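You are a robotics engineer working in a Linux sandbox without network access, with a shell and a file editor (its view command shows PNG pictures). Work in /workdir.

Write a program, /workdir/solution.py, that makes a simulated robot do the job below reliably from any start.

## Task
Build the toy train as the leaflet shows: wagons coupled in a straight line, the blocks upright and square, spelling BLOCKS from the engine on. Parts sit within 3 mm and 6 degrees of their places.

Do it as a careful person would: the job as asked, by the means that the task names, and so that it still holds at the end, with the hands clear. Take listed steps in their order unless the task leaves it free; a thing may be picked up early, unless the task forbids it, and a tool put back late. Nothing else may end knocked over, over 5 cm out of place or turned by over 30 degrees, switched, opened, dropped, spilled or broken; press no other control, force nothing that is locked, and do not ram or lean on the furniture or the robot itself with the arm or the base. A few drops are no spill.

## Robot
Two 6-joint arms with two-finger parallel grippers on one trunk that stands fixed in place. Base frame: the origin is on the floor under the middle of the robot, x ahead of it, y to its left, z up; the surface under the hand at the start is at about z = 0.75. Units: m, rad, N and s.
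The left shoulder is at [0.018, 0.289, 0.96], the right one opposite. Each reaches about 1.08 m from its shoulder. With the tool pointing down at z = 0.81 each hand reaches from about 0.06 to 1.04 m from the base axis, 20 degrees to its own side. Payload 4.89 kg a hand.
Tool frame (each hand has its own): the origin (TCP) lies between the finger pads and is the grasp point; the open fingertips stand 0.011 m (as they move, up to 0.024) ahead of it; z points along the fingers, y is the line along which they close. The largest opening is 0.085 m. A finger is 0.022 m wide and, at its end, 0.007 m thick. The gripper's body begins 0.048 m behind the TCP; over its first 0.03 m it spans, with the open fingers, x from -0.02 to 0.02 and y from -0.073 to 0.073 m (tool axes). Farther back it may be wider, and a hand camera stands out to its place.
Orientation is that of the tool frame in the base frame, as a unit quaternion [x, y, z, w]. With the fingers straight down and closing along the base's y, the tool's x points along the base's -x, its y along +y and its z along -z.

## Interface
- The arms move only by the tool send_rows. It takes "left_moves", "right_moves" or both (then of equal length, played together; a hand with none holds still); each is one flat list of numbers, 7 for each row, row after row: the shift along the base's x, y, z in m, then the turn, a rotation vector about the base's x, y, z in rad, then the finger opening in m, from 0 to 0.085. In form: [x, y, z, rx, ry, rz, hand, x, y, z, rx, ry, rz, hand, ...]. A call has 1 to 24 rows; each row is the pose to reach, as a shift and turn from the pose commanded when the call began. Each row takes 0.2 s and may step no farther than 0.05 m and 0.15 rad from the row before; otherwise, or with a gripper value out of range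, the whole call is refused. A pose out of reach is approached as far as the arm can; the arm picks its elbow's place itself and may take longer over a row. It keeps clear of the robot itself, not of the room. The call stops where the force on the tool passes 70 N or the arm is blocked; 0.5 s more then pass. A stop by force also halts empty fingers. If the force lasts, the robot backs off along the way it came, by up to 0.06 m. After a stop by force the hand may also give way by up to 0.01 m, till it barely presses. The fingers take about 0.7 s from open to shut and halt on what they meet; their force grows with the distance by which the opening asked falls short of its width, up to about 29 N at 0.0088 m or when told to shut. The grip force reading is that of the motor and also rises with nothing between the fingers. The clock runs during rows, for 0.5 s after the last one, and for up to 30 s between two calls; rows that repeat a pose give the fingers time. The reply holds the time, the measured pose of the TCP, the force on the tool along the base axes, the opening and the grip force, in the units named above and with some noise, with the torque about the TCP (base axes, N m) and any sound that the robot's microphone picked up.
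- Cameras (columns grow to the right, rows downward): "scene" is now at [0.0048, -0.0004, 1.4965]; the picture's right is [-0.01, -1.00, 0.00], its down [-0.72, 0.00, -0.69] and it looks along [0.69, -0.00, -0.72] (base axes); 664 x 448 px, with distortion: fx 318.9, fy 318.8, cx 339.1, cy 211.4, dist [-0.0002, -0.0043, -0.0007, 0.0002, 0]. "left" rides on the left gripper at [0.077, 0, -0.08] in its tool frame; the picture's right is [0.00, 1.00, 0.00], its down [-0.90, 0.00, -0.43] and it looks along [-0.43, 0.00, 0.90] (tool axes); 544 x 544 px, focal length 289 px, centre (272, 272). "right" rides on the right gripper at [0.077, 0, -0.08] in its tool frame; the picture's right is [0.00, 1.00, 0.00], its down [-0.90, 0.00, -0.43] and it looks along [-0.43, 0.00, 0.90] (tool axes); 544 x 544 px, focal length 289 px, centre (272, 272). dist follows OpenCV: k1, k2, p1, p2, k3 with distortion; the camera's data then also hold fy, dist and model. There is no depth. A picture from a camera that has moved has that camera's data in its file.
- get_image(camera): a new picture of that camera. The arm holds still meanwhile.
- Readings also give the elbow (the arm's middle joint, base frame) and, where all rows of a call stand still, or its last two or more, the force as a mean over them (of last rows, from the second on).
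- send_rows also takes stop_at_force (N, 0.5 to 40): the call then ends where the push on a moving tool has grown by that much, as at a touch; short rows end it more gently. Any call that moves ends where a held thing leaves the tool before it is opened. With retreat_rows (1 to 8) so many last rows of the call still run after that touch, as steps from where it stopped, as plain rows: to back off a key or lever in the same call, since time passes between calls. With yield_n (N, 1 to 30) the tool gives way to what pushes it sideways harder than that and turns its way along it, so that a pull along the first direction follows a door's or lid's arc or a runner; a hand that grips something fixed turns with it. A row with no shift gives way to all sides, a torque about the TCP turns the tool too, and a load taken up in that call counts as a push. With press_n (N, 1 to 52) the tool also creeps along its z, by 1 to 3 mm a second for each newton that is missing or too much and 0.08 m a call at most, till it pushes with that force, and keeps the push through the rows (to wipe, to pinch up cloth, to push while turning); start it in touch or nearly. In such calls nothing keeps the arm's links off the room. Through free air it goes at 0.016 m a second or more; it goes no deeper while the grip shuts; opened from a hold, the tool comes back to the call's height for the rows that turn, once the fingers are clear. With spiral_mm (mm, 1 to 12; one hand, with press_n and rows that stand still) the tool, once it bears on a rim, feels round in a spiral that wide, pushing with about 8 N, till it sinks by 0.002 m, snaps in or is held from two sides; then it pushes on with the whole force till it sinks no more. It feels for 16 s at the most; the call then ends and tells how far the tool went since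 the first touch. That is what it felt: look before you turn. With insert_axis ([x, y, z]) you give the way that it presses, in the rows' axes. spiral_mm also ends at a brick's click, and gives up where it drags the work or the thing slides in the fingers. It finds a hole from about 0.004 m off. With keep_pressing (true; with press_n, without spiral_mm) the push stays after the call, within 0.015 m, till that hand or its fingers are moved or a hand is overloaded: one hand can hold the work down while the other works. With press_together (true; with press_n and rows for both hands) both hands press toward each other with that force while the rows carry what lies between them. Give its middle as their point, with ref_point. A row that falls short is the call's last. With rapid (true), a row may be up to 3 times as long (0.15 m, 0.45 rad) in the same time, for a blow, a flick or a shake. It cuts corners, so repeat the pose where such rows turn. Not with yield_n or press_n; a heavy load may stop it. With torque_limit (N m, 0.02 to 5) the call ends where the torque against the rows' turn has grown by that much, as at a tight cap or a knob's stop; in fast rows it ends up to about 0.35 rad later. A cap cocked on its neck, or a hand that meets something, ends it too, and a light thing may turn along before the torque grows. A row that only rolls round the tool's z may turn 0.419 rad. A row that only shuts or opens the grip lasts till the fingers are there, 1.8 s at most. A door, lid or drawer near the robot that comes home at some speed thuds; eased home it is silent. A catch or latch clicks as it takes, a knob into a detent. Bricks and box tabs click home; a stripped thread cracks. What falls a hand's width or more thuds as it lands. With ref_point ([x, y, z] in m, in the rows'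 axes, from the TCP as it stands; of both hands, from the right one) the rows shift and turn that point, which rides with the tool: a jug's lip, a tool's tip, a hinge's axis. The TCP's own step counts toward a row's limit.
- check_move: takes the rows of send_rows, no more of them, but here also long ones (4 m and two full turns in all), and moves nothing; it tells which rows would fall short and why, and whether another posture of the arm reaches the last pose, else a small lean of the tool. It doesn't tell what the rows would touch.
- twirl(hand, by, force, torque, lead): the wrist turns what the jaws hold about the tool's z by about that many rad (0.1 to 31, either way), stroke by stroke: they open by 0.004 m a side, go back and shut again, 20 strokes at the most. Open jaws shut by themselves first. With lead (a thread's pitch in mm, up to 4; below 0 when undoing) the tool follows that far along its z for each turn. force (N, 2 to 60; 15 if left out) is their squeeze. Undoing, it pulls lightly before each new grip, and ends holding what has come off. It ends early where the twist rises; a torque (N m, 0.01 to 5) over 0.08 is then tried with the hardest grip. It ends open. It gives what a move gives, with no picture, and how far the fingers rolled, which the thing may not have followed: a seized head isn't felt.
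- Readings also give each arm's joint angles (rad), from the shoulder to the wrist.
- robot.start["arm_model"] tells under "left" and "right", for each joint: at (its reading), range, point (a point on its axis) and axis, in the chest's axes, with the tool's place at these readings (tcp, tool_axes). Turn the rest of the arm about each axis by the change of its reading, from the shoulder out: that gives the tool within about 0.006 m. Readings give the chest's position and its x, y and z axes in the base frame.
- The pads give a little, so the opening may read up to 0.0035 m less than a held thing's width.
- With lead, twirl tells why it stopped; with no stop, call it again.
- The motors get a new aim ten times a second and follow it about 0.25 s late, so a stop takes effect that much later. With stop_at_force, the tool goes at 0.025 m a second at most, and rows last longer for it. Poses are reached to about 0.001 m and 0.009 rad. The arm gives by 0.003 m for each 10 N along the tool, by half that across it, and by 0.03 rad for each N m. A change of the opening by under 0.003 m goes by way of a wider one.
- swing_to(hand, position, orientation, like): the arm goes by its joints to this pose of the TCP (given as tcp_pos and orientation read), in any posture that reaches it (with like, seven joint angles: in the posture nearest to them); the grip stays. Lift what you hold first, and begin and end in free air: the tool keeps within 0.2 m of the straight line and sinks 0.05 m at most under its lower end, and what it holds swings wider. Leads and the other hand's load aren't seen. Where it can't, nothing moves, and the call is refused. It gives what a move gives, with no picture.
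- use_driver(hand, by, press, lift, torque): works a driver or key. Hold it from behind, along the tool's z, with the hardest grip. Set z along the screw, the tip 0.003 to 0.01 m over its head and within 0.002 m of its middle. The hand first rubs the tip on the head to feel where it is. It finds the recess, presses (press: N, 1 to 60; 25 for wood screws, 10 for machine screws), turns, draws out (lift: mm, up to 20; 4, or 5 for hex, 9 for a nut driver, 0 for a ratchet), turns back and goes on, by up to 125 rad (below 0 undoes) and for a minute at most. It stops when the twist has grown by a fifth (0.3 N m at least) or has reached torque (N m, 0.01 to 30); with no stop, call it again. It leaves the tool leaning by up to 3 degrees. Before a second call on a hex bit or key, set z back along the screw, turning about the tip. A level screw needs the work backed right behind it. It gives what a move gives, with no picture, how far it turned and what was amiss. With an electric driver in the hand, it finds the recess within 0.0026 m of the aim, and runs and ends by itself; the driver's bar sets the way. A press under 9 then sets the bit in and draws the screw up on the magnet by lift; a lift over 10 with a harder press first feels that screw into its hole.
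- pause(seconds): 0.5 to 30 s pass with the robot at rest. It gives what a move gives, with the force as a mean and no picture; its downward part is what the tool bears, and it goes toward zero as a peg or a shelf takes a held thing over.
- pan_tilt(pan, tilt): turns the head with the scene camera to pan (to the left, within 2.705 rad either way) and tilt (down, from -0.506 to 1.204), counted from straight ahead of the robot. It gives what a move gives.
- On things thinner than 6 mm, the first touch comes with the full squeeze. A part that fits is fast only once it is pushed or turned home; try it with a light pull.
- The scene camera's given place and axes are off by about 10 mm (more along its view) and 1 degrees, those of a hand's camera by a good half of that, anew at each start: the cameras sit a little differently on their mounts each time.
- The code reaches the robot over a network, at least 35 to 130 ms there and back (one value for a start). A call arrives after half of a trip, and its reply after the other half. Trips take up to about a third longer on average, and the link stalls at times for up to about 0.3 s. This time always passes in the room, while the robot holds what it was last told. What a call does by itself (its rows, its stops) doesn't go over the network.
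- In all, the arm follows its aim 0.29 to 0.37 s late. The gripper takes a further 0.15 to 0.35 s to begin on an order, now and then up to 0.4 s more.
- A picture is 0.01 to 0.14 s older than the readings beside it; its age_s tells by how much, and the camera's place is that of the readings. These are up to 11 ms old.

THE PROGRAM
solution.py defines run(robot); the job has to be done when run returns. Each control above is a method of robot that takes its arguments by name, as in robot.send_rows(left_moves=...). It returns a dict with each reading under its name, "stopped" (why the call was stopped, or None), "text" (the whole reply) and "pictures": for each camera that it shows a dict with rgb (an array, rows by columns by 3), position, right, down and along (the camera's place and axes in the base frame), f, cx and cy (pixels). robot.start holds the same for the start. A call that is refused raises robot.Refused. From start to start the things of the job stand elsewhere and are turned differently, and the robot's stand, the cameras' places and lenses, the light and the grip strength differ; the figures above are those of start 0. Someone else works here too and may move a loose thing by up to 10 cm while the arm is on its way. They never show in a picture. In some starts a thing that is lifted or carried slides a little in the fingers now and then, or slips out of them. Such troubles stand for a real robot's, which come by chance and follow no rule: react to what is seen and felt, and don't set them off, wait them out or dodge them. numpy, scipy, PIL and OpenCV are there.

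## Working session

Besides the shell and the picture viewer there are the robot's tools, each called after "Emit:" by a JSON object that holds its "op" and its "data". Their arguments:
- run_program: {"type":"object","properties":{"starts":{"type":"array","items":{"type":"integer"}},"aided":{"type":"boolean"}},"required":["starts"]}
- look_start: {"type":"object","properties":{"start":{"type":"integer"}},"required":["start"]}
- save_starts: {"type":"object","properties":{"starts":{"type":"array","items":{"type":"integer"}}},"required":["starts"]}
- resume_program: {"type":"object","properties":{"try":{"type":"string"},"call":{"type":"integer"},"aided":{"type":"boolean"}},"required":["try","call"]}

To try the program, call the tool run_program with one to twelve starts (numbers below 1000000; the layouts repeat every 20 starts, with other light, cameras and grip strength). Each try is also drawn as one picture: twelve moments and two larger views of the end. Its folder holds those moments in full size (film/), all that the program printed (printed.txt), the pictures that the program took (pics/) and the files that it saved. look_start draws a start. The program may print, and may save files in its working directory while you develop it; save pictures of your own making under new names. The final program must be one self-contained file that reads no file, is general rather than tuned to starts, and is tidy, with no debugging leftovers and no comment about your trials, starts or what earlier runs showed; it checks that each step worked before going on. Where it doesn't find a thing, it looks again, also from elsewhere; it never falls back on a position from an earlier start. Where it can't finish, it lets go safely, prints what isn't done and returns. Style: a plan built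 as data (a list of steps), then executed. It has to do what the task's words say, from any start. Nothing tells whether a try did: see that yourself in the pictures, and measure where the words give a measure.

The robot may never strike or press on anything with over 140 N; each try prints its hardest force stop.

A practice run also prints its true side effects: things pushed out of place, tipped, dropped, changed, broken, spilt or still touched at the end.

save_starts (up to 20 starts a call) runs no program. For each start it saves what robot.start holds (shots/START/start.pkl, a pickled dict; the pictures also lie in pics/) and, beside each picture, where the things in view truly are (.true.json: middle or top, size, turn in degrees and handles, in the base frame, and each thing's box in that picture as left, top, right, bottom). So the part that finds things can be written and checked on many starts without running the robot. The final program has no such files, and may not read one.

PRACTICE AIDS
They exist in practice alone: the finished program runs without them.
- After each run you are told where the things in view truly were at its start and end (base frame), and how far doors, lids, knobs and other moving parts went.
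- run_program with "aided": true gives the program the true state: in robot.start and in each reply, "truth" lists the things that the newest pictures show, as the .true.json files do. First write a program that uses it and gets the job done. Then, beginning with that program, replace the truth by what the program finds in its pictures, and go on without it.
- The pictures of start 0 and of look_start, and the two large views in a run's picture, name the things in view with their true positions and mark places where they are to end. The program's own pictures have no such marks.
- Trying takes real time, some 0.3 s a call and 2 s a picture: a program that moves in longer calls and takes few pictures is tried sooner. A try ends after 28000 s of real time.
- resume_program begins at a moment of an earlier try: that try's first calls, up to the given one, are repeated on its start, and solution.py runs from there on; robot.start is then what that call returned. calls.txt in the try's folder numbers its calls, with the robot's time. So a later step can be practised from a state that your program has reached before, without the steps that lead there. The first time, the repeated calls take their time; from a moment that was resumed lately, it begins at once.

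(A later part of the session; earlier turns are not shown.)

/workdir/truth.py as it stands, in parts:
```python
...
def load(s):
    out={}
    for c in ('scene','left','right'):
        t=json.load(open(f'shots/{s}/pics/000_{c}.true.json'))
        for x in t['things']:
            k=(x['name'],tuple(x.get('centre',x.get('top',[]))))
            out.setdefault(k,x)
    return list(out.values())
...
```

```bash
cd /workdir && cat src/b_vision.py
```

```text
# ---------------------------------------------------------------- pictures

# Colours relative to the board's, as (log R/G, log B/G, log brightness):
# share of the picture, mean, then the covariance's Cholesky factor row by row.
COLOURS = [
]
# What stands on the four sides of a part: height of its middle, width and height in mm,
# and its rows from the top as bit patterns.
MARKINGS = {
    "B": (18, 12.5, 25, "FC FE FF E7 E7 EF FE FE FF E7 E7 E7 E7 FE FE 00"),
    "L": (18, 12.5, 25, "70 70 70 70 70 70 70 70 70 70 70 70 70 7E 7E 3C"),
    "O": (18, 12.5, 25, "7E FF E7 E7 E7 E7 E7 E7 E7 E7 E7 E7 E7 E7 FF 7E"),
    "C": (18, 12.5, 25, "3C 7E 7F FF E7 E7 E6 E0 E0 E7 E7 E7 E7 7E 7E 00"),
    "K": (18, 12.5, 25, "EF EF EE FE FE FE FC FC FC FE FE EE EE EE E7 E7"),
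    "S": (18, 12.5, 25, "3C 7E FE EE EE F0 78 7C 1E 0E EF E7 EE 7E 7E 18"),
    "window": (30.6, 26.5, 19, "FF FF FF FF FF FF"),
}
SEEN = 0.45         # a fit that scores this much is taken for the part


def colour_features(image, reference):
    logs = np.log(image + 10) - np.log(reference + 10).astype(np.float32)
    return np.stack([logs[..., 0] - logs[..., 1], logs[..., 2] - logs[..., 1], logs.mean(-1)], -1)


def paint_evidence(features):
    """For each paint, how likely each pixel shows it (0 to 255)."""
    likely = {}
    for paint, share, mean, factor in COLOURS:
        root = np.zeros((3, 3), np.float32)
        root[np.tril_indices(3)] = factor
        whitened = (features - np.float32(mean)) @ np.linalg.inv(root).T
        spread = np.einsum("...i,...i", whitened, whitened)
        density = share / root.diagonal().prod() * (1 + spread / 7) ** -5
        likely[paint] = likely.get(paint, 0) + density
    total = sum(likely.values()) + 1e-20
    neutral, light = likely.pop("neutral"), features[..., 2]
    likely["white"] = neutral * np.clip(light / 0.3, 0, 1)
    likely["black"] = neutral * np.clip((0.3 - light) / 0.4, 0, 1)
    likely["grey"] = neutral * np.clip(np.minimum(light + 1.4, 0.9 - light) / 0.4, 0, 1)
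    return {paint: (255 * value / total).astype(np.uint8) for paint, value in likely.items()}


def sample(image, uv):
    """Image values at pixel places of any array shape."""
    flat = np.clip(uv.reshape(-1, 2), -9, 9999).astype(np.float32)
    count = len(flat)
    flat = np.pad(flat, ((0, 1024 - count % 1024), (0, 0))).reshape(-1, 1024, 2)
    values = cv2.remap(image, flat, None, cv2.INTER_LINEAR, borderMode=cv2.BORDER_REPLICATE)
    return values.reshape(-1, *image.shape[2:])[:count].reshape(uv.shape[:-1] + image.shape[2:])


class View:
    """One picture with its camera; for a hand's camera also the hand that shows in it."""

    def __init__(self, picture, hand=None, opening=MAX_OPENING, mount=np.eye(4)):
        self.hand = hand
        self.image = picture["rgb"].astype(np.float32)
        self.focal = picture["f"]
        self.centre = np.array([picture["cx"], picture["cy"]]) - 0.5
        u, _, v = np.linalg.svd(np.c_[picture["right"], picture["down"], picture["along"]])
        self.given = pose(picture["position"], u @ v)
        self.pose = self.given @ mount
        self.tool = self.given @ inverse(CAMERA)
        self.fingers = gripper(round(opening / MM))[0] if hand else []
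        self.paints, self.clear = {}, None
        self.mask_hand()

    @property
    def eye(self):
        return self.pose[:3, 3]

    def local(self, points):
        return (points - self.eye) @ self.pose[:3, :3]

    def project(self, points):
        local = self.local(points)
        return local[..., :2] / np.maximum(local[..., 2:], 1e-3) * self.focal + self.centre

    def rays(self, uv):
        return np.c_[(uv - self.centre) / self.focal, np.ones(len(uv))] @ self.pose[:3, :3].T

    def mask_hand(self):
        """Mark the pixels that the hand leaves free."""
        self.clear = np.zeros(self.image.shape[:2], np.uint8)
        self.clear[4:-4, 4:-4] = 1
        for solid in self.fingers:
            points = apply(self.tool, solid.vertices)
            points = points[self.local(points)[:, 2] > 0.005]
            if len(points) > 2:
                hull = cv2.convexHull(self.project(points).round().astype(np.int32))
                cv2.fillConvexPoly(self.clear, hull, 0)
                cv2.polylines(self.clear, [hull], True, 0, 5)

    def board_colour(self, board):
        """The colour of the well-lit board in this picture; None if too little of it shows."""
        points = apply(board, grid(np.linspace(-0.17, 0.17, 60), np.linspace(-0.41, 0.41, 140), [0]))
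        uv = self.project(points)
        pixels = sample(self.image, uv[sample(self.clear, uv) > 0])
        logs = np.log(pixels + 10)
        pixels = pixels[(np.abs(logs[:, 2] - logs[:, 0] - 0.3) < 0.25)
                        & (np.abs(logs[:, 1] - logs[:, 0] - 0.15) < 0.15)]
        if len(pixels) < 80:
            return None
        return np.median(pixels[pixels.sum(1) >= np.median(pixels.sum(1))], axis=0)

    def classify(self, reference):
        smooth = cv2.GaussianBlur(self.image, (0, 0), 0.7)
        self.paints = paint_evidence(colour_features(smooth, reference))

    def evidence(self, paint, uv):
        return sample(self.paints[paint], uv) / 255


# ---------------------------------------------------------------- fitting shapes to pictures

def placed(shape, T):
    return [(solid, T) for solid in shape.solids]


def cast(origin, directions, solids):
    """For each ray, the index of the first solid that it meets (or -1) and how far that is."""
    depth, first = np.full(len(directions), np.inf), np.full(len(directions), -1)
    units = unit(directions)
    for index, (solid, T) in enumerate(solids):
        offset = apply(T, solid.centre) - origin
        near = np.flatnonzero(offset @ offset - (units @ offset) ** 2 < solid.radius ** 2)
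        if len(near) == 0:
            continue
        normals = solid.planes[:, :3] @ T[:3, :3].T
        slope = directions[near] @ normals.T + 1e-12
        t = -(normals @ (origin - T[:3, 3]) + solid.planes[:, 3]) / slope
        enter, leave = np.where(slope < 0, t, 0).max(1), np.where(slope > 0, t, np.inf).min(1)
        hit = (enter < leave) & (enter < depth[near])
        depth[near[hit]], first[near[hit]] = enter[hit], index
    return first, depth


def silhouette(view, solid, T, spacing):
    """Points of a solid (own frame) along its outline in the picture, with outward normals."""
    world = apply(T, solid.vertices)
    depth = view.local(world)[:, 2]
    if depth.min() < 0.02:
        return np.zeros((0, 3)), np.zeros((0, 2))
    uv = view.project(world)
    hull = cv2.convexHull(uv.astype(np.float32), returnPoints=False)[:, 0]
    a, b = hull, np.roll(hull, -1)
    sides = uv[b] - uv[a]
    lengths = np.linalg.norm(sides, axis=1) + 1e-9
    ends = np.cumsum(lengths)
    count = int(np.clip(ends[-1] / spacing, 10, 200))
    along = (np.arange(count) + 0.5) * ends[-1] / count
    k = np.searchsorted(ends, along)
    t = 1 - (ends[k] - along) / lengths[k]
    t = (t * depth[a[k]] / (t * depth[a[k]] + (1 - t) * depth[b[k]]))[:, None]
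    points = solid.vertices[a[k]] * (1 - t) + solid.vertices[b[k]] * t
    return points, np.c_[sides[k, 1], -sides[k, 0]] / lengths[k, None]


def board_outline(view, T):
    """Like silhouette, for the edge of the board's blue field, which may pass behind the camera."""
    corners = np.array([(1, 1, 0), (-1, 1, 0), (-1, -1, 0), (1, -1, 0)]) * BOARD.vertices.max(0)
    sides = np.roll(corners, -1, axis=0) - corners
    points = np.vstack([c + np.linspace(0.02, 0.98, 70)[:, None] * s for c, s in zip(corners, sides)])
    ahead = points + np.repeat(unit(sides), 70, axis=0) * MM
    step = unit(view.project(apply(T, ahead)) - view.project(apply(T, points)))
    front = view.local(apply(T, points))[:, 2] > 0.05
    return points[front], np.c_[-step[:, 1], step[:, 0]][front]


def contour(view, shape, T, others):
    """The edges of a part that should show: points (own frame), picture normals and paints."""
    if shape is BOARD:
        pieces = [board_outline(view, T)]
    else:
        pieces = [silhouette(view, solid, T, 3) for solid in shape.solids]
    owner = np.concatenate([np.full(len(p), i) for i, (p, _) in enumerate(pieces)])
    points, normals = (np.vstack(x) for x in zip(*pieces))
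    world = apply(T, points)
    uv = view.project(world)
    solids = placed(shape, T) + others
    paints = np.array([solid.paint for solid, _ in solids] + [""])
    inner, _ = cast(view.eye, view.rays(uv - 1.5 * normals), solids)
    outer, depth = cast(view.eye, view.rays(uv + 2.5 * normals), solids)
    behind = depth > view.local(world)[:, 2] - MM
    rim = (paints[owner] == "hole") & (outer >= 0) & (outer < len(shape.solids))
    keep = (inner == owner) & (paints[outer] != paints[owner]) & (behind | rim)
    keep &= sample(view.clear, uv + normals) > 0
    return points[keep], normals[keep], paints[owner[keep]]


def find_edges(view, uv, normals, paints, reach):
    """How far along each normal the picture's edge lies (pixels), and how far to trust it."""
    t = np.arange(-reach - 3, reach + 3.01, 0.5)
    lines = uv[:, None] + t[:, None] * normals[:, None]
    across = np.c_[-normals[:, 1], normals[:, 0]][:, None]
    colours = sum(sample(view.image, lines + k * across) for k in (-1, 0, 1)) / 3
    inside = -np.log(colours.mean(2) + 10) * 2
    for paint in set(paints) - {"hole"}:
        inside[paints == paint] = view.evidence(paint, lines[paints == paint])
    inside = cv2.blur(inside, (5, 1))
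    drop = np.clip(inside[:, :-8] - inside[:, 8:], 0, 1)[:, 1:-1]
    change = (colours[:, 2:] - colours[:, :-2])[:, 4:-4]
    strength = np.linalg.norm(change - 0.4 * change.mean(2, keepdims=True), axis=2)
    t = t[5:-5]
    merit = np.sqrt(strength) * (0.1 + drop) * np.exp(-0.5 * (t / (reach + 1)) ** 2)
    peak = (strength[:, 1:-1] >= strength[:, :-2]) & (strength[:, 1:-1] >= strength[:, 2:])
    k, row = 1 + np.argmax(merit[:, 1:-1] * peak, axis=1), np.arange(len(uv))
    a, b, c = strength[row, k - 1], strength[row, k], strength[row, k + 1]
    offset = t[k] + np.clip(0.25 * (a - c) / np.minimum(a - 2 * b + c, -1e-6), -0.5, 0.5)
    return offset, peak[row, k - 1] * np.minimum(b / 8, 1) * np.minimum(0.25 + 2 * drop[row, k], 1)


def edge_terms(view, shape, T, others, reach):
    """Edge errors and weights, with their slopes for a twist of the part and of the camera."""
    points, normals, paints = contour(view, shape, T, others)
    if len(points) < 4:
        return np.zeros(0), np.zeros(0), np.zeros((0, 6)), np.zeros((0, 6))
    world = apply(T, points)
    local = view.local(world)
    error, trust = find_edges(view, view.project(world), normals, paints, reach)
    weight = trust / (1 + (error / (0.55 * reach)) ** 2) ** 2
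    slope = np.c_[normals, -(normals * local[:, :2]).sum(1) / local[:, 2]] * view.focal / local[:, 2:]
    in_base = slope @ view.pose[:3, :3].T
    of_part = np.c_[in_base * MM, np.cross(world - apply(T, shape.centre), in_base) * DEG]
    of_camera = -np.c_[slope * MM, np.cross(local, slope) * DEG]
    return error, weight, of_part, of_camera


def twisted(shape, T, twist):
    """The pose after a shift (mm) and a turn about the part's middle (degrees), in base axes."""
    T = turned_about(T, apply(T, shape.centre), turn(twist[3:] * DEG))
    return shifted(T, twist[:3] * MM)


def twist_between(shape, A, B):
    return np.r_[(apply(B, shape.centre) - apply(A, shape.centre)) / MM,
                 rotvec_of(B[:3, :3] @ A[:3, :3].T) / DEG]


def stiffness(spreads, axes=np.eye(3)):
    """The prior of a pose from its six spreads (mm, degrees) along the given axes."""
    both = np.kron(np.eye(2), axes)
    return both @ np.diag(1 / np.square(spreads, dtype=float)) @ both.T


LOOSE = stiffness((20, 20, 10, 8, 8, 30))
STANDING = stiffness((20, 20, 0.03, 0.02, 0.02, 30))
LEANING = stiffness((10, 10, 1, 1.5, 1.5, 10))


def fit(shape, T, views, others, prior, reaches=(6, 5, 3, 2, 1.5, 1.5), anchor=None):
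    """Move a pose until the shape's edges lie on those of the pictures."""
    anchor = T if anchor is None else anchor
    for reach in reaches:
        normal, pull = prior.copy(), prior @ twist_between(shape, T, anchor)
        for view in views:
            error, weight, slopes, _ = edge_terms(view, shape, T, others, reach)
            normal += slopes.T @ (slopes * weight[:, None])
            pull += slopes.T @ (weight * error)
        T = twisted(shape, T, np.linalg.solve(normal, pull))
    return T


def judge(shape, T, views, others):
    """How well a pose explains the pictures (0 to 1); None if hardly any of the part is in view."""
    on_edge, painted = [], []
    solids = placed(shape, T) + others
    for view in views:
        points, normals, paints = contour(view, shape, T, others)
        if len(points) < 12:
            continue
        world = apply(T, points)
        error, trust = find_edges(view, view.project(world), normals, paints, 3)
        slack = 0.7 + 0.25 * MM * view.focal / view.local(world)[:, 2]
        on_edge += list(np.minimum(2 * trust, 1) * np.exp(-0.5 * (error / slack) ** 2))
        uv = view.project(apply(T, shape.skin))
        uv = uv[sample(view.clear, uv) > 0]
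        first, _ = cast(view.eye, view.rays(uv), solids)
        for index, solid in enumerate(shape.solids):
            if solid.paint != "hole" and np.any(first == index):
                painted += list(view.evidence(solid.paint, uv[first == index]))
    if not on_edge or not painted:
        return None
    return float(np.mean(on_edge) * min(1.0, np.mean(painted) / 0.65))


def best_twist(shape, T, view, others, twists):
    """Of many small changes of a pose, the one whose outline best encloses the part's paint."""
    points, normals, paints = contour(view, shape, T, others)
    middle = apply(T, shape.centre)
    spins = Rotation.from_rotvec(twists[:, 3:] * DEG).as_matrix()
    world = (apply(T, points) - middle) @ spins.transpose(0, 2, 1) + (middle + twists[:, :3] * MM)[:, None]
    uv = view.project(world)
    score = -1e-3 * np.linalg.norm(twists, axis=1)
    for paint in set(paints) - {"hole"}:
        at, out = uv[:, paints == paint], 3 * normals[paints == paint]
        score += (view.evidence(paint, at - out) - view.evidence(paint, at + out)).sum(1)
    return twisted(shape, T, twists[np.argmax(score)])


def marking_match(shape, T, views, others):
    """How well the holes and the letters or windows of a cube-like part agree with a pose."""
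    height, width, tall, rows = MARKINGS[shape.marking]
    picture = np.pad(np.float32(np.unpackbits(np.uint8(list(bytes.fromhex(rows)))[:, None], axis=1)), 1)
    half = np.array(shape.size) / 2
    a, b = grid(*[np.linspace(-0.78, 0.78, 25)] * 2).T
    at = np.c_[a * half[1] / width + 0.5, 0.5 - (half[2] * (1 + b) - height) / tall]
    sign = sample(picture, at * (np.array(picture.shape[::-1]) - 2) + 0.5)
    opening = -1.0 * (np.hypot(a, b) * half[0] < 5.4)
    faces = [(turn((0, 0, k * np.pi / 2)), np.c_[0 * a + 1, a, b], sign) for k in range(4)]
    faces += [(R, np.c_[a, b, 0 * a + 1], opening) for R in (np.eye(3), INVERTED)]
    total = weights = 1e-9
    for view, (R, points, pattern) in itertools.product(views, faces):
        world = apply(T, (points * half) @ R.T * MM + shape.centre)
        sight = view.eye - world.mean(0)
        facing = unit(world.mean(0) - apply(T, shape.centre)) @ unit(sight)
        if facing < 0.25:
            continue
        uv = view.project(world)
        shown = (sample(view.clear, uv) > 0) & (cast(view.eye, view.rays(uv), others)[1]
                                                > view.local(world)[:, 2])
        if shown.mean() > 0.7:
            value = np.log(sample(view.image, uv[shown]).min(1) + 20)
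            value, expected = value - value.mean(), pattern[shown] - pattern[shown].mean()
            weight = facing / (sight @ sight)
            total += weight * unit(value) @ unit(expected)
            weights += weight
    return total / weights


def which_way_up(shape, T, views, others):
    """Turn a fitted cube so that its markings agree with the pictures."""
    turns = [np.eye(3), INVERTED, LYING, LYING.T, ON_END, ON_END.T]
    poses = [T @ turned_about(np.eye(4), shape.centre, R) for R in turns]
    return max(poses, key=lambda P: marking_match(shape, P, views, others) + 0.01 * P[2, 2])


# ---------------------------------------------------------------- searching

class Overhead:
    """Several pictures merged into maps from above, each sharp at one height."""
    CELL = 2.5 * MM

    def __init__(self, views, frame, low, high):
        self.views, self.frame, self.low = views, frame, np.array(low)
        axes = [np.arange(a, b, self.CELL) for a, b in zip(low, high)]
        self.size = tuple(len(a) for a in axes)
        self.cells = grid(*axes, [0.0])
        self.levels = {}

    def evidence(self, paint, height):
        if height not in self.levels:
            places = [v.project(apply(self.frame, self.cells + height * UP)) for v in self.views]
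            self.levels[height] = [(np.float32(uv), sample(v.clear, uv))
                                   for v, uv in zip(self.views, places)]
        total = count = 0
        for view, (uv, shown) in zip(self.views, self.levels[height]):
            total, count = total + shown * view.evidence(paint, uv), count + shown
        return np.float32(total / (count + 0.3)).reshape(self.size)

    def place(self, index):
        return np.r_[self.low + np.array(np.unravel_index(index, self.size)) * self.CELL, 0]


def resting(shape, R):
    """The pose of a shape that lies on the plane z = 0, turned by R, its middle over the origin."""
    middle = R @ shape.centre
    return pose((-middle[0], -middle[1], -(shape.vertices @ R[2]).min()), R)


def footprints(shape, T):
    """Correlation kernels of a resting shape seen from above, one for each of its paints."""
    cells = int(shape.radius / Overhead.CELL) + 5
    line = np.arange(-cells, cells + 1) * Overhead.CELL
    solids = [(solid, T) for solid in shape.solids if solid.paint != "hole"]
    first, _ = cast(50 * UP, grid(line, line, [-50.0]), solids)
    seen = np.array([solid.paint for solid, _ in solids] + [""])[first].reshape(len(line), -1)
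    kernels = {}
    for paint in set(seen.ravel()) - {""}:
        inside = np.float32(seen == paint)
        halo = cv2.dilate(inside, cv2.getStructuringElement(cv2.MORPH_ELLIPSE, (9, 9))) - inside
        kernels[paint] = inside / inside.sum() - 0.7 * halo / halo.sum()
    return kernels


def guesses(shape, overhead, taken, floor=0.0):
    """Likely poses of a shape that rests at the given height, the likeliest first."""
    found = []
    for R in (np.eye(3), *shape.rests):
        upright = abs(R[2, 2]) > 0.9
        span = (360 / shape.symmetry if shape.symmetry else 1) if upright else 360
        if not upright and shape.symmetry > 1:
            span = 180
        rest = resting(shape, R)
        top = min(0.75 * apply(rest, shape.vertices)[:, 2].max(), 0.026)
        height = round((floor + top) / 0.012) * 0.012
        maps = {}
        for yaw in np.arange(0, span, 10 if shape.is_vehicle else 22.5) * DEG:
            T = level(0, 0, floor, yaw) @ rest
            kernels = footprints(shape, T)
            for paint in kernels.keys() - maps.keys():
                maps[paint] = overhead.evidence(paint, height)
            score = np.mean([cv2.filter2D(maps[p], -1, k) for p, k in kernels.items()], axis=0)
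            score[taken] = -1
            for _ in range(2):
                best = int(np.argmax(score))
                found.append((score.flat[best] + 0.05 * (R[2, 2] > 0.9),
                              overhead.frame @ shifted(T, overhead.place(best))))
                cv2.circle(score, [int(i) for i in np.unravel_index(best, score.shape)[::-1]], 14, -1, -1)
    return [T for score, T in sorted(found, key=lambda item: -item[0]) if score > 0.1]


def nearest_views(views, point, count):
    """The closest pictures that show a point."""
    shown = [v for v in views if sample(v.clear, v.project(point + 0.015 * SIGNS)).mean() > 0.7]
    return sorted(shown, key=lambda v: np.linalg.norm(v.eye - point))[:count]


def locate_board(views, height):
    """A first pose of the board: a bluish field of its size with wood all round it."""
    cell = 0.006
    xs, ys = np.arange(0, 1.4, cell), np.arange(-1, 1, cell)
    points = grid(xs, ys, [height])
    blue = np.zeros(len(points))
    for view in views:
        uv = view.project(points)
        logs = np.log(sample(view.image, uv) + 10)
        blue += np.clip((logs[:, 2] - logs[:, 0] + 0.1) / 0.25, -1, 1) * sample(view.clear, uv)
    blue = np.float32(np.clip(blue, -1, 1)).reshape(len(xs), -1)
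    line, best = np.arange(-90, 91) * cell, (-1, None)
    for yaw in np.arange(-30, 31, 1.5) * DEG:
        local = np.abs(grid(line, line, [0]) @ turn((0, 0, yaw)))[:, :2] - BOARD.vertices.max(0)[:2]
        outside = local.max(1).reshape(len(line), -1)
        field, frame = outside < 0, (outside > 0) & (outside < 0.03)
        score = cv2.filter2D(blue, -1, field / field.sum() - frame / frame.sum())
        i, j = np.unravel_index(np.argmax(score), score.shape)
        if score[i, j] > best[0]:
            best = (score[i, j], level(xs[i], ys[j], height, yaw))
    return best[1] if best[0] > 0.7 else None
```

```bash
cd /workdir && cat src/c_arm.py && cat dev/x_survey.py && cat truth.py && cat dev/colstat.py
```

```text
# ---------------------------------------------------------------- the arms

class Setback(Exception):
    """Something did not go as meant; the step is tried again after a new look."""


class Arm:
    """One arm: its reach, its moves, its fingers and its camera."""
    UPPER, FORE, LINK, TOOL, OFFSET = 0.425, 0.392, 0.1, 0.242, 0.133
    ROLL_LIMIT = 2.9

    def __init__(self, robot, name):
        self.robot, self.name, self.reply = robot, name, robot.start
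        self.side = 1 if name == "left" else -1
        self.base = np.add(robot.start["chest position"], robot.start["arm_model"][name]["point"][0])
        self.opening = MAX_OPENING
        self.mount = np.eye(4)          # true camera pose in the reported one
        self.bias = np.eye(4)           # tool pose by the camera in the tool pose as read
        self.colour = None              # the board's colour in this camera
        self.held, self.grip = None, None       # the part in the fingers, its pose in the tool frame
        self.aim = self.tool

    @property
    def tool(self):
        R = Rotation.from_quat(self.reply[self.name + "_orientation"]).as_matrix()
        return pose(self.reply[self.name + "_tcp_pos"], R) @ self.bias

    @property
    def width(self):
        return self.reply[self.name + "_width"]

    def wrist(self, point, axis):
        """The wrist's centre, the arm plane's radial and normal, and the last link's direction."""
        centre = point - self.TOOL * axis
        away = centre - self.base
        heading = np.arctan2(away[1], away[0]) + self.side * np.arcsin(
            min(1.0, self.OFFSET / np.hypot(away[0], away[1])))
        radial = np.array([np.cos(heading), np.sin(heading), 0])
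        normal = np.cross(UP, radial)
        return centre, radial, normal, unit(np.cross(axis, normal))

    def roll(self, T):
        """The last joint's angle at a pose."""
        link = self.wrist(T[:3, 3], T[:3, 2])[3]
        return float(np.arctan2(link @ T[:3, 1], -link @ T[:3, 0]))

    def rolled(self, point, axis, roll):
        x = turn(axis * roll) @ -self.wrist(point, axis)[3]
        return pose(point, np.c_[x, np.cross(axis, x), axis])

    def links(self, T):
        """Balls (x, y, z, radius) along the wrist and forearm; None if the pose is out of reach."""
        centre, radial, normal, link = self.wrist(T[:3, 3], T[:3, 2])
        bend = centre - self.LINK * link
        out, rise = (bend - self.base) @ radial, bend[2] - self.base[2]
        span = np.hypot(out, rise)
        if out < 0.12 or not 0.25 < span < 0.803 or abs(self.roll(T)) > self.ROLL_LIMIT:
            return None
        lift = np.arctan2(rise, out) + np.arccos(
            (span ** 2 + self.UPPER ** 2 - self.FORE ** 2) / (2 * span * self.UPPER))
        elbow = self.base + self.UPPER * (np.cos(lift) * radial + np.sin(lift) * UP)
        chain = np.c_[[T[:3, 3] - 0.16 * T[:3, 2], centre, bend, bend + self.side * 0.127 * normal, elbow],
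                      [0.04, 0.04, 0.042, 0.042, 0.055]]
        return np.vstack([np.linspace(a, b, 7) for a, b in zip(chain, chain[1:])])

    def between(self, A, B, stride):
        """Poses from A to B in a straight line, each within one row's step of the last."""
        rolls, lean = (self.roll(A), self.roll(B)), swing(A[:3, 2], B[:3, 2])
        count = int(np.linalg.norm(B[:3, 3] - A[:3, 3]) / stride) + 1
        while True:
            poses = [self.rolled(A[:3, 3] + t * (B[:3, 3] - A[:3, 3]), turn(t * lean) @ A[:3, 2],
                                 rolls[0] + t * (rolls[1] - rolls[0]))
                     for t in np.linspace(0, 1, count + 1)]
            most = max(np.linalg.norm(rotvec_of(Q[:3, :3] @ P[:3, :3].T)) for P, Q in zip(poses, poses[1:]))
            if most < 0.14 or count > 200:
                return poses[1:]
            count = int(count * most / 0.135) + 1

    def send(self, poses, **options):
        """Play poses as rows; returns why the robot stopped, or None."""
        for start in range(0, len(poses), 20):
            chunk = poses[start:start + 20]
            rows = [np.r_[T[:3, 3] - self.aim[:3, 3], rotvec_of(T[:3, :3] @ self.aim[:3, :3].T), self.opening]
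                    for T in chunk]
            self.reply = self.robot.send_rows(**{self.name + "_moves": np.ravel(rows).tolist()}, **options)
            self.aim = self.tool if self.reply["stopped"] else chunk[-1]
            if self.reply["stopped"]:
                return self.reply["stopped"]
        return None

    def move(self, *waypoints, stride=None, **options):
        stride = stride or (0.03 if self.held else 0.045)
        poses = [T for A, B in zip((self.aim, *waypoints), waypoints) for T in self.between(A, B, stride)]
        return self.send(poses + [poses[-1]], **options)

    def aim_for(self, T):
        """The command that brings the tool to T, given how far it now is from its command."""
        now = self.tool
        return pose(T[:3, 3] + self.aim[:3, 3] - now[:3, 3], self.aim[:3, :3] @ now[:3, :3].T @ T[:3, :3])

    def set_fingers(self, opening):
        self.opening = float(np.clip(opening, 0, MAX_OPENING))
        return self.send([self.aim] * 2)

    def picture(self):
        picture = self.robot.get_image(camera=self.name)["pictures"][self.name]
        view = View(picture, self.name, float(np.clip(self.width, 0, MAX_OPENING)), self.mount)
        self.bias = self.bias @ inverse(self.tool) @ view.tool
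        return view

import pickle
SURVEY = [(0.00, 0.24, 0, 15), (0.03, 0.02, -20, 42), (0.00, 0.28, 80, 32), (0.0, 0.04, -80, 34), (-0.08, 0.25, -140, 14), (0.08, 0.22, 25, 40)]
def vantage(arm, target, distance, bearing, slant):
    for ease in np.linspace(0, 1, 11):
        R = turn((0, 0, bearing)) @ turn((0, 25.5 * DEG - slant, 0)) @ np.diag([-1.0, 1, -1])
        eye = target - distance * (R @ CAMERA[:3, 2])
        T = pose(eye - R @ CAMERA[:3, 3], R)
        T[2, 3] = max(T[2, 3], 1.03)
        T[:2, 3] += 0.6 * ease * (np.array([0.45, 0.25 * arm.side]) - T[:2, 3])
        if arm.links(T) is not None and T[0, 3] > 0.25: return T
def run(robot):
    arms = [Arm(robot, n) for n in ('left', 'right')]
    first = [View(p, c if c != 'scene' else None) for c, p in robot.start['pictures'].items()]
    board = locate_board(first, .759); print(board[:3, 3], yaw_of(board))
    home = lambda a: pose((0.3, 0.42 * a.side, 1.12), np.diag([-1.0, 1, -1]))
    out = []
    arms[1].move(home(arms[1]))
    for arm in arms:
        for x, y, bearing, slant in SURVEY:
            T = vantage(arm, apply(board, (x, y * arm.side, 0)), 0.42, yaw_of(board) + bearing * DEG * arm.side, slant * DEG)
            st = arm.move(T)
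            pic = robot.get_image(camera=arm.name)['pictures'][arm.name]; v = View(pic, arm.name)
            d = inverse(arm.tool) @ v.tool; e = inverse(T) @ arm.tool
            print(arm.name, st, T[:3, 3].round(2), 'roll %.2f %.2f' % (arm.roll(T), arm.reply[arm.name + '_joint angles'][6]), 'elbow', (arm.links(T)[-1, :3] - arm.reply[arm.name + '_elbow']).round(3),
                  'bias', (d[:3, 3] / MM).round(1), (rotvec_of(d[:3, :3]) / MM).round(1), 'err', (e[:3, 3] / MM).round(1), (rotvec_of(e[:3, :3]) / MM).round(0))
            out.append((arm.name, pic))
        arm.move(home(arm))
    pickle.dump((board, out), open('survey.pkl', 'wb'))
import json
def load(s):
    out={}
    for c in ('scene','left','right'):
        t=json.load(open(f'shots/{s}/pics/000_{c}.true.json'))
        for x in t['things']:
            k=(x['name'],tuple(x.get('centre',x.get('top',[]))))
            out.setdefault(k,x)
    return list(out.values())
if __name__=='__main__':
  for s in range(20):
    print('--- start',s)
    for x in load(s):
        if 'size' in x: print('  %-16s'%x['name'][:16],*x['centre'],x['yaw'],x['tilt'] or '', x['size'] if ('board' in x['name'] or not any(w in x['name'] for w in 'block wagon chassis boiler cab roof funnel dome'.split())) else '',{k:v for k,v in x.items() if k not in ('name','centre','size','yaw','tilt','box','foot_top_z')} or '')
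        else: print('  ',x)
import sys; sys.path.insert(0,'/workdir/dev')
from bundle import *
d,things4,cams=pickle.load(open('dev/bundle.pkl','rb')); M=models(d)
def fitcam(v,things):
    for L in (14,14,14,10,10,6,6,4,3,2,2):
        H=np.eye(6)*.02;b=np.zeros(6);rs=[]
        for i,(k,T) in enumerate(things):
            J,P,uv,n=contour(v,M,things,i,5)
            if len(J)<5: continue
            r,w=edges(v,uv,n,L); gw,gc,Q=jac(v,apply(T,P),n); w=w/(1+(r/(L/1.5))**2)**2
            A=np.c_[-gc,-np.cross(Q,gc)]*MM; H+=A.T@(A*w[:,None]); b+=A.T@(w*r); rs.append(r)
        x=np.linalg.solve(H,b)*MM*(1.6 if L>5 else 1); v.T=v.T@pose(x[:3],turn(x[3:]))
    return np.median(abs(np.concatenate(rs)))
def labels(v,things,board):
    g=np.mgrid[0:544,0:330].reshape(2,-1).T.astype(float); lab=np.full((544,544),'',dtype='U8')
    D=v.rays(g); o=v.T[:3,3]; P=o+D*((.759-o[2])/np.minimum(D[:,2],-1e-3))[:,None]
    out=np.full(len(g),'',dtype='U8'); q=P[:,:2]-board
    out[(abs(q[:,0])<.165)&(abs(q[:,1])<.405)]='mat'; out[(q[:,0]<-.24)&(q[:,0]>-.4)&(abs(q[:,1])<.5)]='table'
    for k,T in things:
        uv=v.project(apply(T,np.vstack([s.verts for s in M[k]]))); m=((g>uv.min(0)-2)&(g<uv.max(0)+2)).all(1)
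        if not m.any(): continue
        who,dep=cast(o,D[m],[(s,T) for s in M[k]]); mats=np.array([s.mat if not(s.mat=='black' and k=='wagon') else 'tyre' for s in M[k]]+[''])
        out[m]=np.where(who>=0,mats[who],out[m])
    lab[:330]=out.reshape(544,330).T
    return lab
data=[]
for s in range(20):
    tr=[x for x in truth.load(s) if 'size' in x and kind(x['name'])!='board']
    th=[tpose(x) for x in tr if x['tilt']==0]
    door=[x for x in truth.load(s) if 'left door' in x['name']]
    board=np.array(door[0]['centre'][:2])+[.05,-.477] if door else np.array([.78,.01])
    st=pickle.load(open(f'shots/{s}/start.pkl','rb'))
    for h in('left','right'):
        v=View(st['pictures'][h],h); e=fitcam(v,th)
        if e>.6: print(s,h,'bad',e); continue
        lab=labels(v,th,board); rec={}
        for m in set(lab.ravel())-{''}:
            k=cv2.erode((lab==m).astype(np.uint8),np.ones((3,3),np.uint8))>0
            if k.sum()>8: rec[m]=cv2.GaussianBlur(v.im,(0,0),.7)[k][::1+k.sum()//3000]
        data.append((s,h,rec)); print(s,h,round(e,2),np.median(rec['mat'],0).round(),np.median(rec.get('table',[[0]]),0).round(),flush=True)
pickle.dump(data,open('dev/col.pkl','wb'))
```

```bash
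cd /workdir && cat dev/bundle.py | head -40 && cat dev/t1.py && ls runs/005_start0 runs/005_start0/pics | head -50 && python3 - <<'E'
import pickle,cv2,numpy as np
b,out=pickle.load(open('runs/005_start0/survey.pkl','rb'))
ims=[p['rgb'] for h,p in out]
m=np.vstack([np.hstack(ims[i:i+4]) for i in (0,4,8)])
cv2.imwrite('pics/sv0.png',cv2.resize(m[...,::-1],None,fx=.8,fy=.8,interpolation=cv2.INTER_AREA))
E
```

```text
import sys,pickle,json; sys.path.insert(0,'/workdir')
from geo import *
import truth
NM={'chassis':'chassis','wagon':'wagon','boiler':'boiler','cab':'cab','roof':'roof','funnel':'funnel','dome':'dome','board':'board'}
def kind(n):
    if 'peg block' in n: return n.split()[0]
    for k in NM:
        if k in n: return k
def tpose(x):
    k=kind(x['name']); c=x['centre']; y=np.radians(x['yaw'])
    off={'chassis':-.012,'wagon':.003}.get(k,0)
    return k,flat(c[0]+off*np.cos(y),c[1]+off*np.sin(y),x['foot_top_z'][0],y)
def contour(view,M,things,i,step=3):
    k,T=things[i]; allso=[(so,T2) for k2,T2 in things for so in M[k2] if k2!='board' and (k=='board' or np.linalg.norm(T2[:3,3]-T[:3,3])<.25)]
    out=[]
    for j,so in enumerate(M[k]):
        P,uv,n=outline(view,so,T,step)
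        ok=(uv>6).all(1)&(uv[:,0]<538)&(uv[:,1]<np.where(abs(uv[:,0]-272)<70,420,315))
        out.append((np.full(ok.sum(),j),P[ok],uv[ok],n[ok]))
    J,P,uv,n=[np.concatenate(x) for x in zip(*out)]
    if len(J)==0: return J,P,uv,n
    o=view.T[:3,3]; z=(apply(T,P)-o)@view.T[:3,2]
    wi,di=cast(o,view.rays(uv-1.5*n),allso); wo,do=cast(o,view.rays(uv+2.5*n),allso)
    if k=='board': ok=(wi<0)&(wo<0)
    else:
        base=[a for a,(so,T2) in enumerate(allso) if T2 is T][0]
        mats=np.array([so.mat for so,_ in allso]+['']); 
        ok=(wi==base+J)&(mats[wo]!=mats[wi])&((do>z-.001)|((mats[wi]=='hole')&(wo>=base)&(wo<base+J)))
    return J[ok],P[ok],uv[ok],n[ok]
def edges(view,uv,n,L):
    t=np.arange(-L-1,L+1.01,.5); tan=np.c_[-n[:,1],n[:,0]]
    S=0
    for o in(-1,0,1):
        q=(uv[:,None]+o*tan[:,None]+t[None,:,None]*n[:,None]).astype(np.float32)
        S=S+cv2.remap(view.im,q[...,0],q[...,1],cv2.INTER_LINEAR)/3
    G=S[:,2:]-S[:,:-2]; G=np.linalg.norm(G-.5*G.mean(2,keepdims=True),axis=2); t=t[1:-1]
    k=1+np.argmax((G*np.exp(-.5*(t/L/1.2)**2))[:,1:-1],1); r=np.arange(len(k)); a,b,c=G[r,k-1],G[r,k],G[r,k+1]
    ok=(b>=a)&(b>=c)&(b>3)
    return t[k]+.25*(a-c)/np.minimum(a-2*b+c,-1e-6),ok*np.minimum(b/10,1)
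def jac(view,W,n):
exec(open('/workdir/src/a_geometry.py').read())
import pickle,sys
sys.path.insert(0,'/workdir/dev'); import geo
d,things,cams=pickle.load(open('dev/bundle.pkl','rb'))
def V(n):
    (h,p),=pickle.load(open(f'runs/004_start4/{n}.pkl','rb'))['pictures'].items(); v=geo.View(p,h)
    i=0 if h=='left' else 34; (h0,p0),=pickle.load(open(f'runs/004_start4/v{i:02d}.pkl','rb'))['pictures'].items()
    v.T=v.given@inverse(geo.View(p0,h).given)@cams[i][0]; return v
ims=[]
for n,w in(('f85',85),('f50',50),('f20',20),('g85',85),('g50',50),('gside',20)):
    v=V(n); tool=V('f%d'%w).given@inverse(CAMERA)
    if n=='gside': tool=pose((.5,.12,1.0),np.diag([-1.,1,-1]))
    z=1 if n[0]=='f' else 3
    im=cv2.convertScaleAbs(cv2.resize(v.rgb[...,::-1],None,fx=z,fy=z,interpolation=cv2.INTER_CUBIC),alpha=1.5)
    so,pts=gripper(w); print(len(pts))
    for s in so:
        W=apply(tool,s.vertices)
        if ((W-v.T[:3,3])@v.T[:3,2]).min()<.005: continue
        cv2.polylines(im,[cv2.convexHull((v.project(W)*z+(z-1)/2).round().astype(np.int32))],True,(0,255,0))
    if z==3:
        for p in v.project(apply(tool,pts[-100:])): cv2.circle(im,tuple((p*3+1).astype(int)),1,(0,0,255))
        im=im[600:1144,540:1084]
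    ims.append(im[::-1,::-1])
cv2.imwrite('pics/m.png',np.vstack([np.hstack(ims[:3]),np.hstack(ims[3:])]))
v=V('v04'); 
for n in ('l0',):
    p=pickle.load(open(f'runs/003_start4/{n}.pkl','rb'))['pictures']['left']; a=geo.View(p,'left'); a.T=a.given@inverse(v.given)@v.T
    o=a.T[:3,3]
    for uv in [(310,836),(1033,840)]:
        r=a.rays(np.array([[543-uv[0]/2,543-uv[1]/2]]))[0]; q=o+r*(.75-o[2])/r[2]; print('foot',q-[.6422,.0105,0])
    A,B=[a.rays(np.array([[543-u/2,543-w/2]]))[0] for u,w in((345,348),(982,346))]
    for t in(.26,.28,.3,.32,.34): print(t,np.linalg.norm(A-B)*t,o+A*t-[.6422,.0105,0])
for k,s in SHAPES.items(): print(k,len(s.skin),end=' ')
runs/005_start0:
calls.txt
film
film.png
pics
printed.txt
solution.py
survey.pkl

runs/005_start0/pics:
000_left.json
000_left.png
000_right.json
000_right.png
000_scene.json
000_scene.png
004_left.json
004_left.png
006_left.json
006_left.png
009_left.json
009_left.png
013_left.json
013_left.png
015_left.json
015_left.png
019_left.json
019_left.png
023_right.json
023_right.png
025_right.json
025_right.png
028_right.json
028_right.png
032_right.json
032_right.png
034_right.json
034_right.png
038_right.json
038_right.png
```

View /workdir/pics/sv0.png

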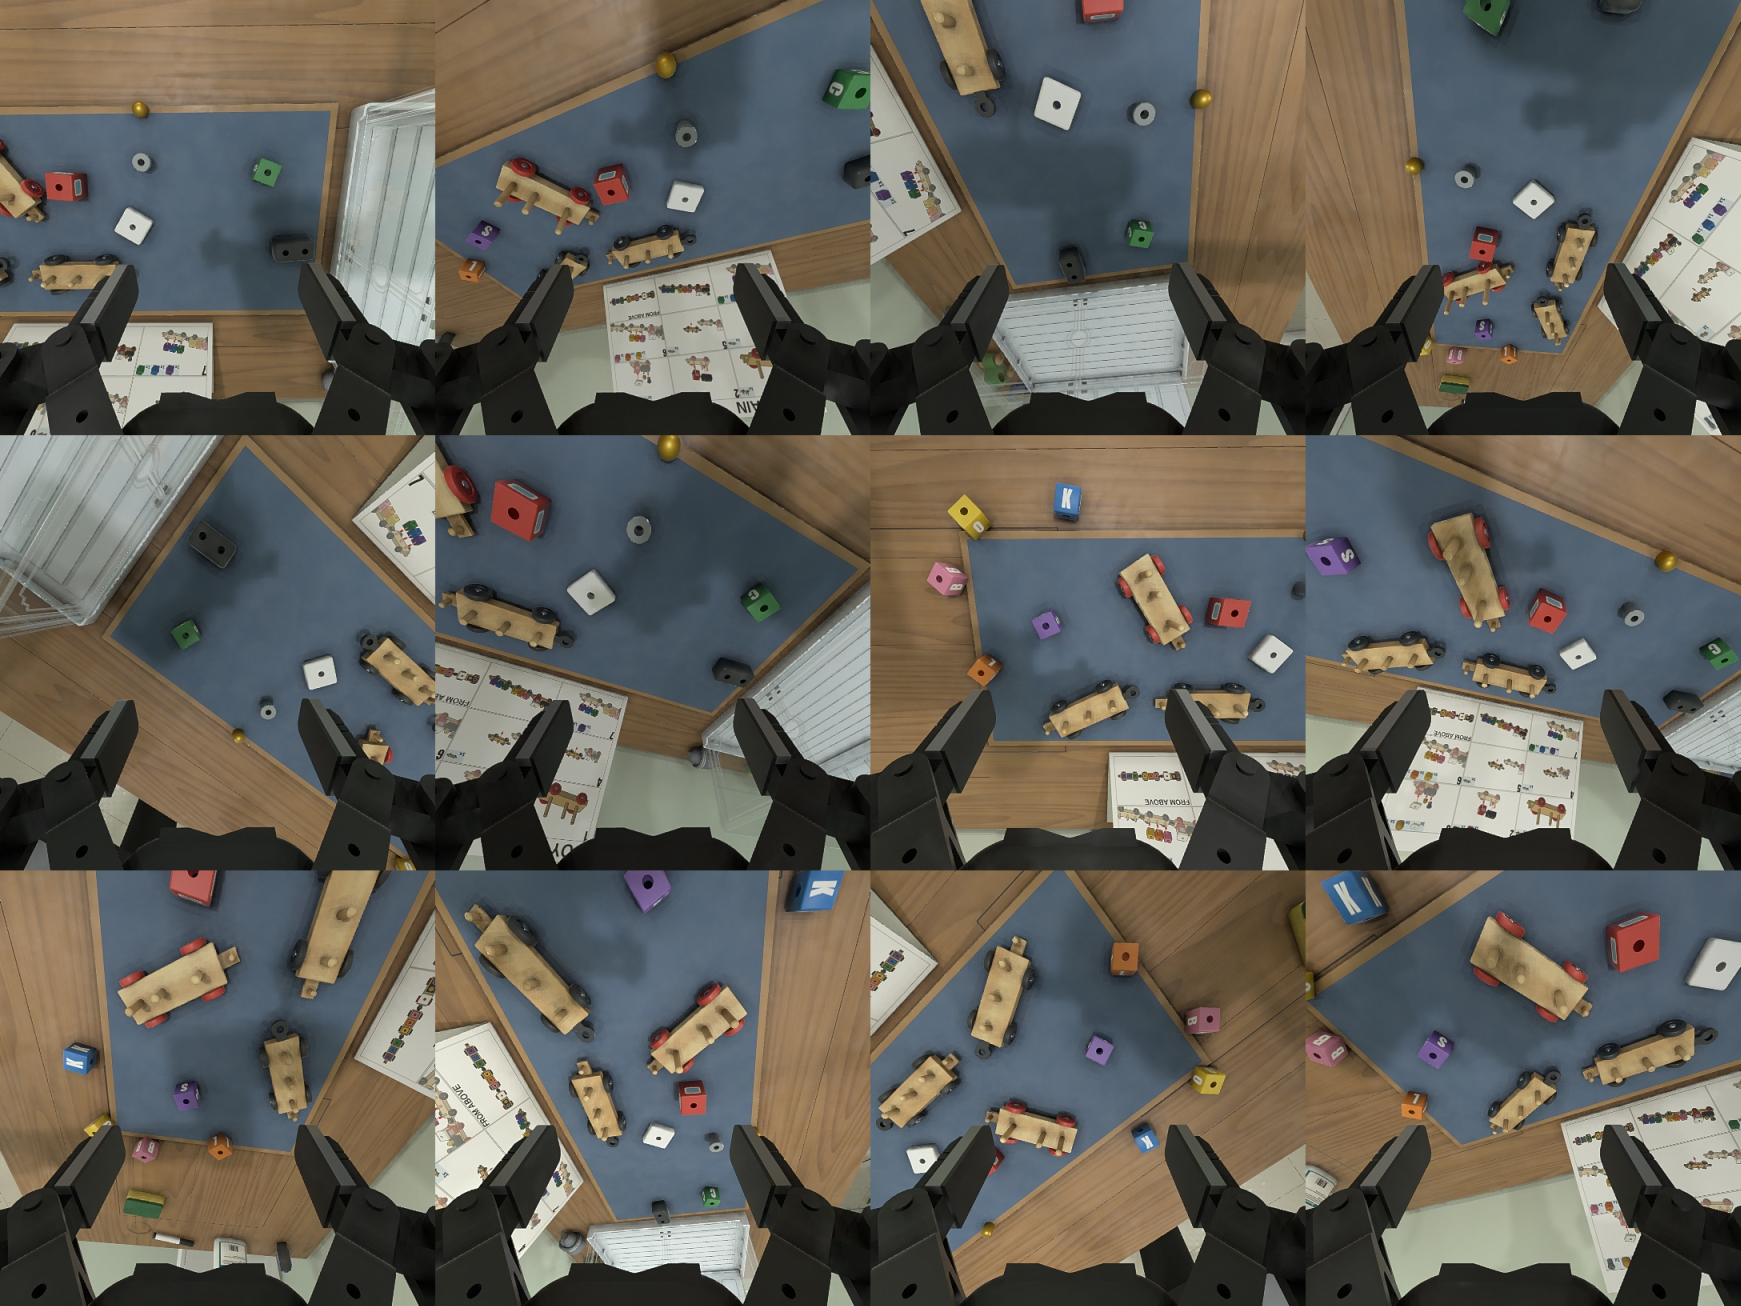

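```bash
cd /workdir && export OMP_NUM_THREADS=1 OPENBLAS_NUM_THREADS=1 && cat > dev/colfit.py <<'E'
import pickle,numpy as np,collections
data=pickle.load(open('dev/col.pkl','rb'))
def feat(im,ref):
    l=np.log(im+10)-np.log(ref+10); return np.c_[l[:,0]-l[:,1],l[:,2]-l[:,1],l.mean(1)]
F=collections.defaultdict(list); rng=np.random.default_rng(0)
for s,h,rec in data:
    m=rec['mat']; ref=np.median(m[m.sum(1)>=np.median(m.sum(1))],0)
    for k,v in rec.items():
        f=feat(v,ref); F[k].append(f[rng.integers(0,len(f),min(400,4*len(f)))])
F={k:np.vstack(v) for k,v in F.items()}
pickle.dump(F,open('dev/feat.pkl','wb'))
for k,f in F.items():
    print('%-7s'%k,len(f),'med',np.median(f,0).round(2),'p10',np.percentile(f,10,axis=0).round(2),'p90',np.percentile(f,90,axis=0).round(2))
E
python3 dev/colfit.py
```

```text
hole    12644 med [ 0.17 -0.17 -1.2 ] p10 [-0.65 -1.34 -1.97] p90 [ 1.29  0.44 -0.56]
wood    15448 med [ 0.29 -0.44  0.26] p10 [ 0.24 -0.49 -0.17] p90 [ 0.33 -0.39  0.39]
table   13600 med [ 0.33 -0.37  0.13] p10 [ 0.3  -0.43 -0.07] p90 [ 0.35 -0.32  0.24]
mat     16000 med [ 0.   -0.   -0.04] p10 [-0.01 -0.03 -0.28] p90 [0.02 0.01 0.03]
green   7508 med [-0.31 -0.53 -0.04] p10 [-0.42 -0.59 -0.67] p90 [ 0.04 -0.25  0.11]
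white   8400 med [ 0.13 -0.17  0.57] p10 [ 0.11 -0.2   0.2 ] p90 [ 0.14 -0.14  0.71]
gold    8392 med [ 0.32 -1.   -0.25] p10 [ 0.26 -1.14 -0.78] p90 [ 0.36 -0.76  0.12]
grey    7528 med [ 0.11 -0.15  0.01] p10 [ 0.08 -0.18 -0.57] p90 [ 0.12 -0.1   0.35]
purple  8000 med [0.34 0.28 0.06] p10 [ 0.19 -0.02 -0.48] p90 [0.38 0.34 0.21]
red     14000 med [ 0.86 -0.23 -0.18] p10 [ 0.54 -0.29 -0.7 ] p90 [ 0.98 -0.13  0.06]
blue    6672 med [-0.29  0.17 -0.09] p10 [-0.37 -0.03 -0.59] p90 [0.05 0.24 0.2 ]
pink    7132 med [ 0.5  -0.02  0.29] p10 [ 0.22 -0.12 -0.21] p90 [0.55 0.05 0.44]
black   10292 med [ 0.11 -0.15 -0.53] p10 [ 0.06 -0.18 -1.09] p90 [ 0.14 -0.06 -0.28]
orange  7392 med [ 0.55 -0.66 -0.06] p10 [ 0.4  -0.78 -0.58] p90 [ 0.61 -0.3   0.22]
tyre    12000 med [ 0.12 -0.15 -0.59] p10 [ 0.07 -0.23 -1.11] p90 [ 0.19 -0.06 -0.28]
yellow  7600 med [ 0.27 -0.9   0.15] p10 [ 0.19 -1.08 -0.25] p90 [ 0.31 -0.53  0.31]
```

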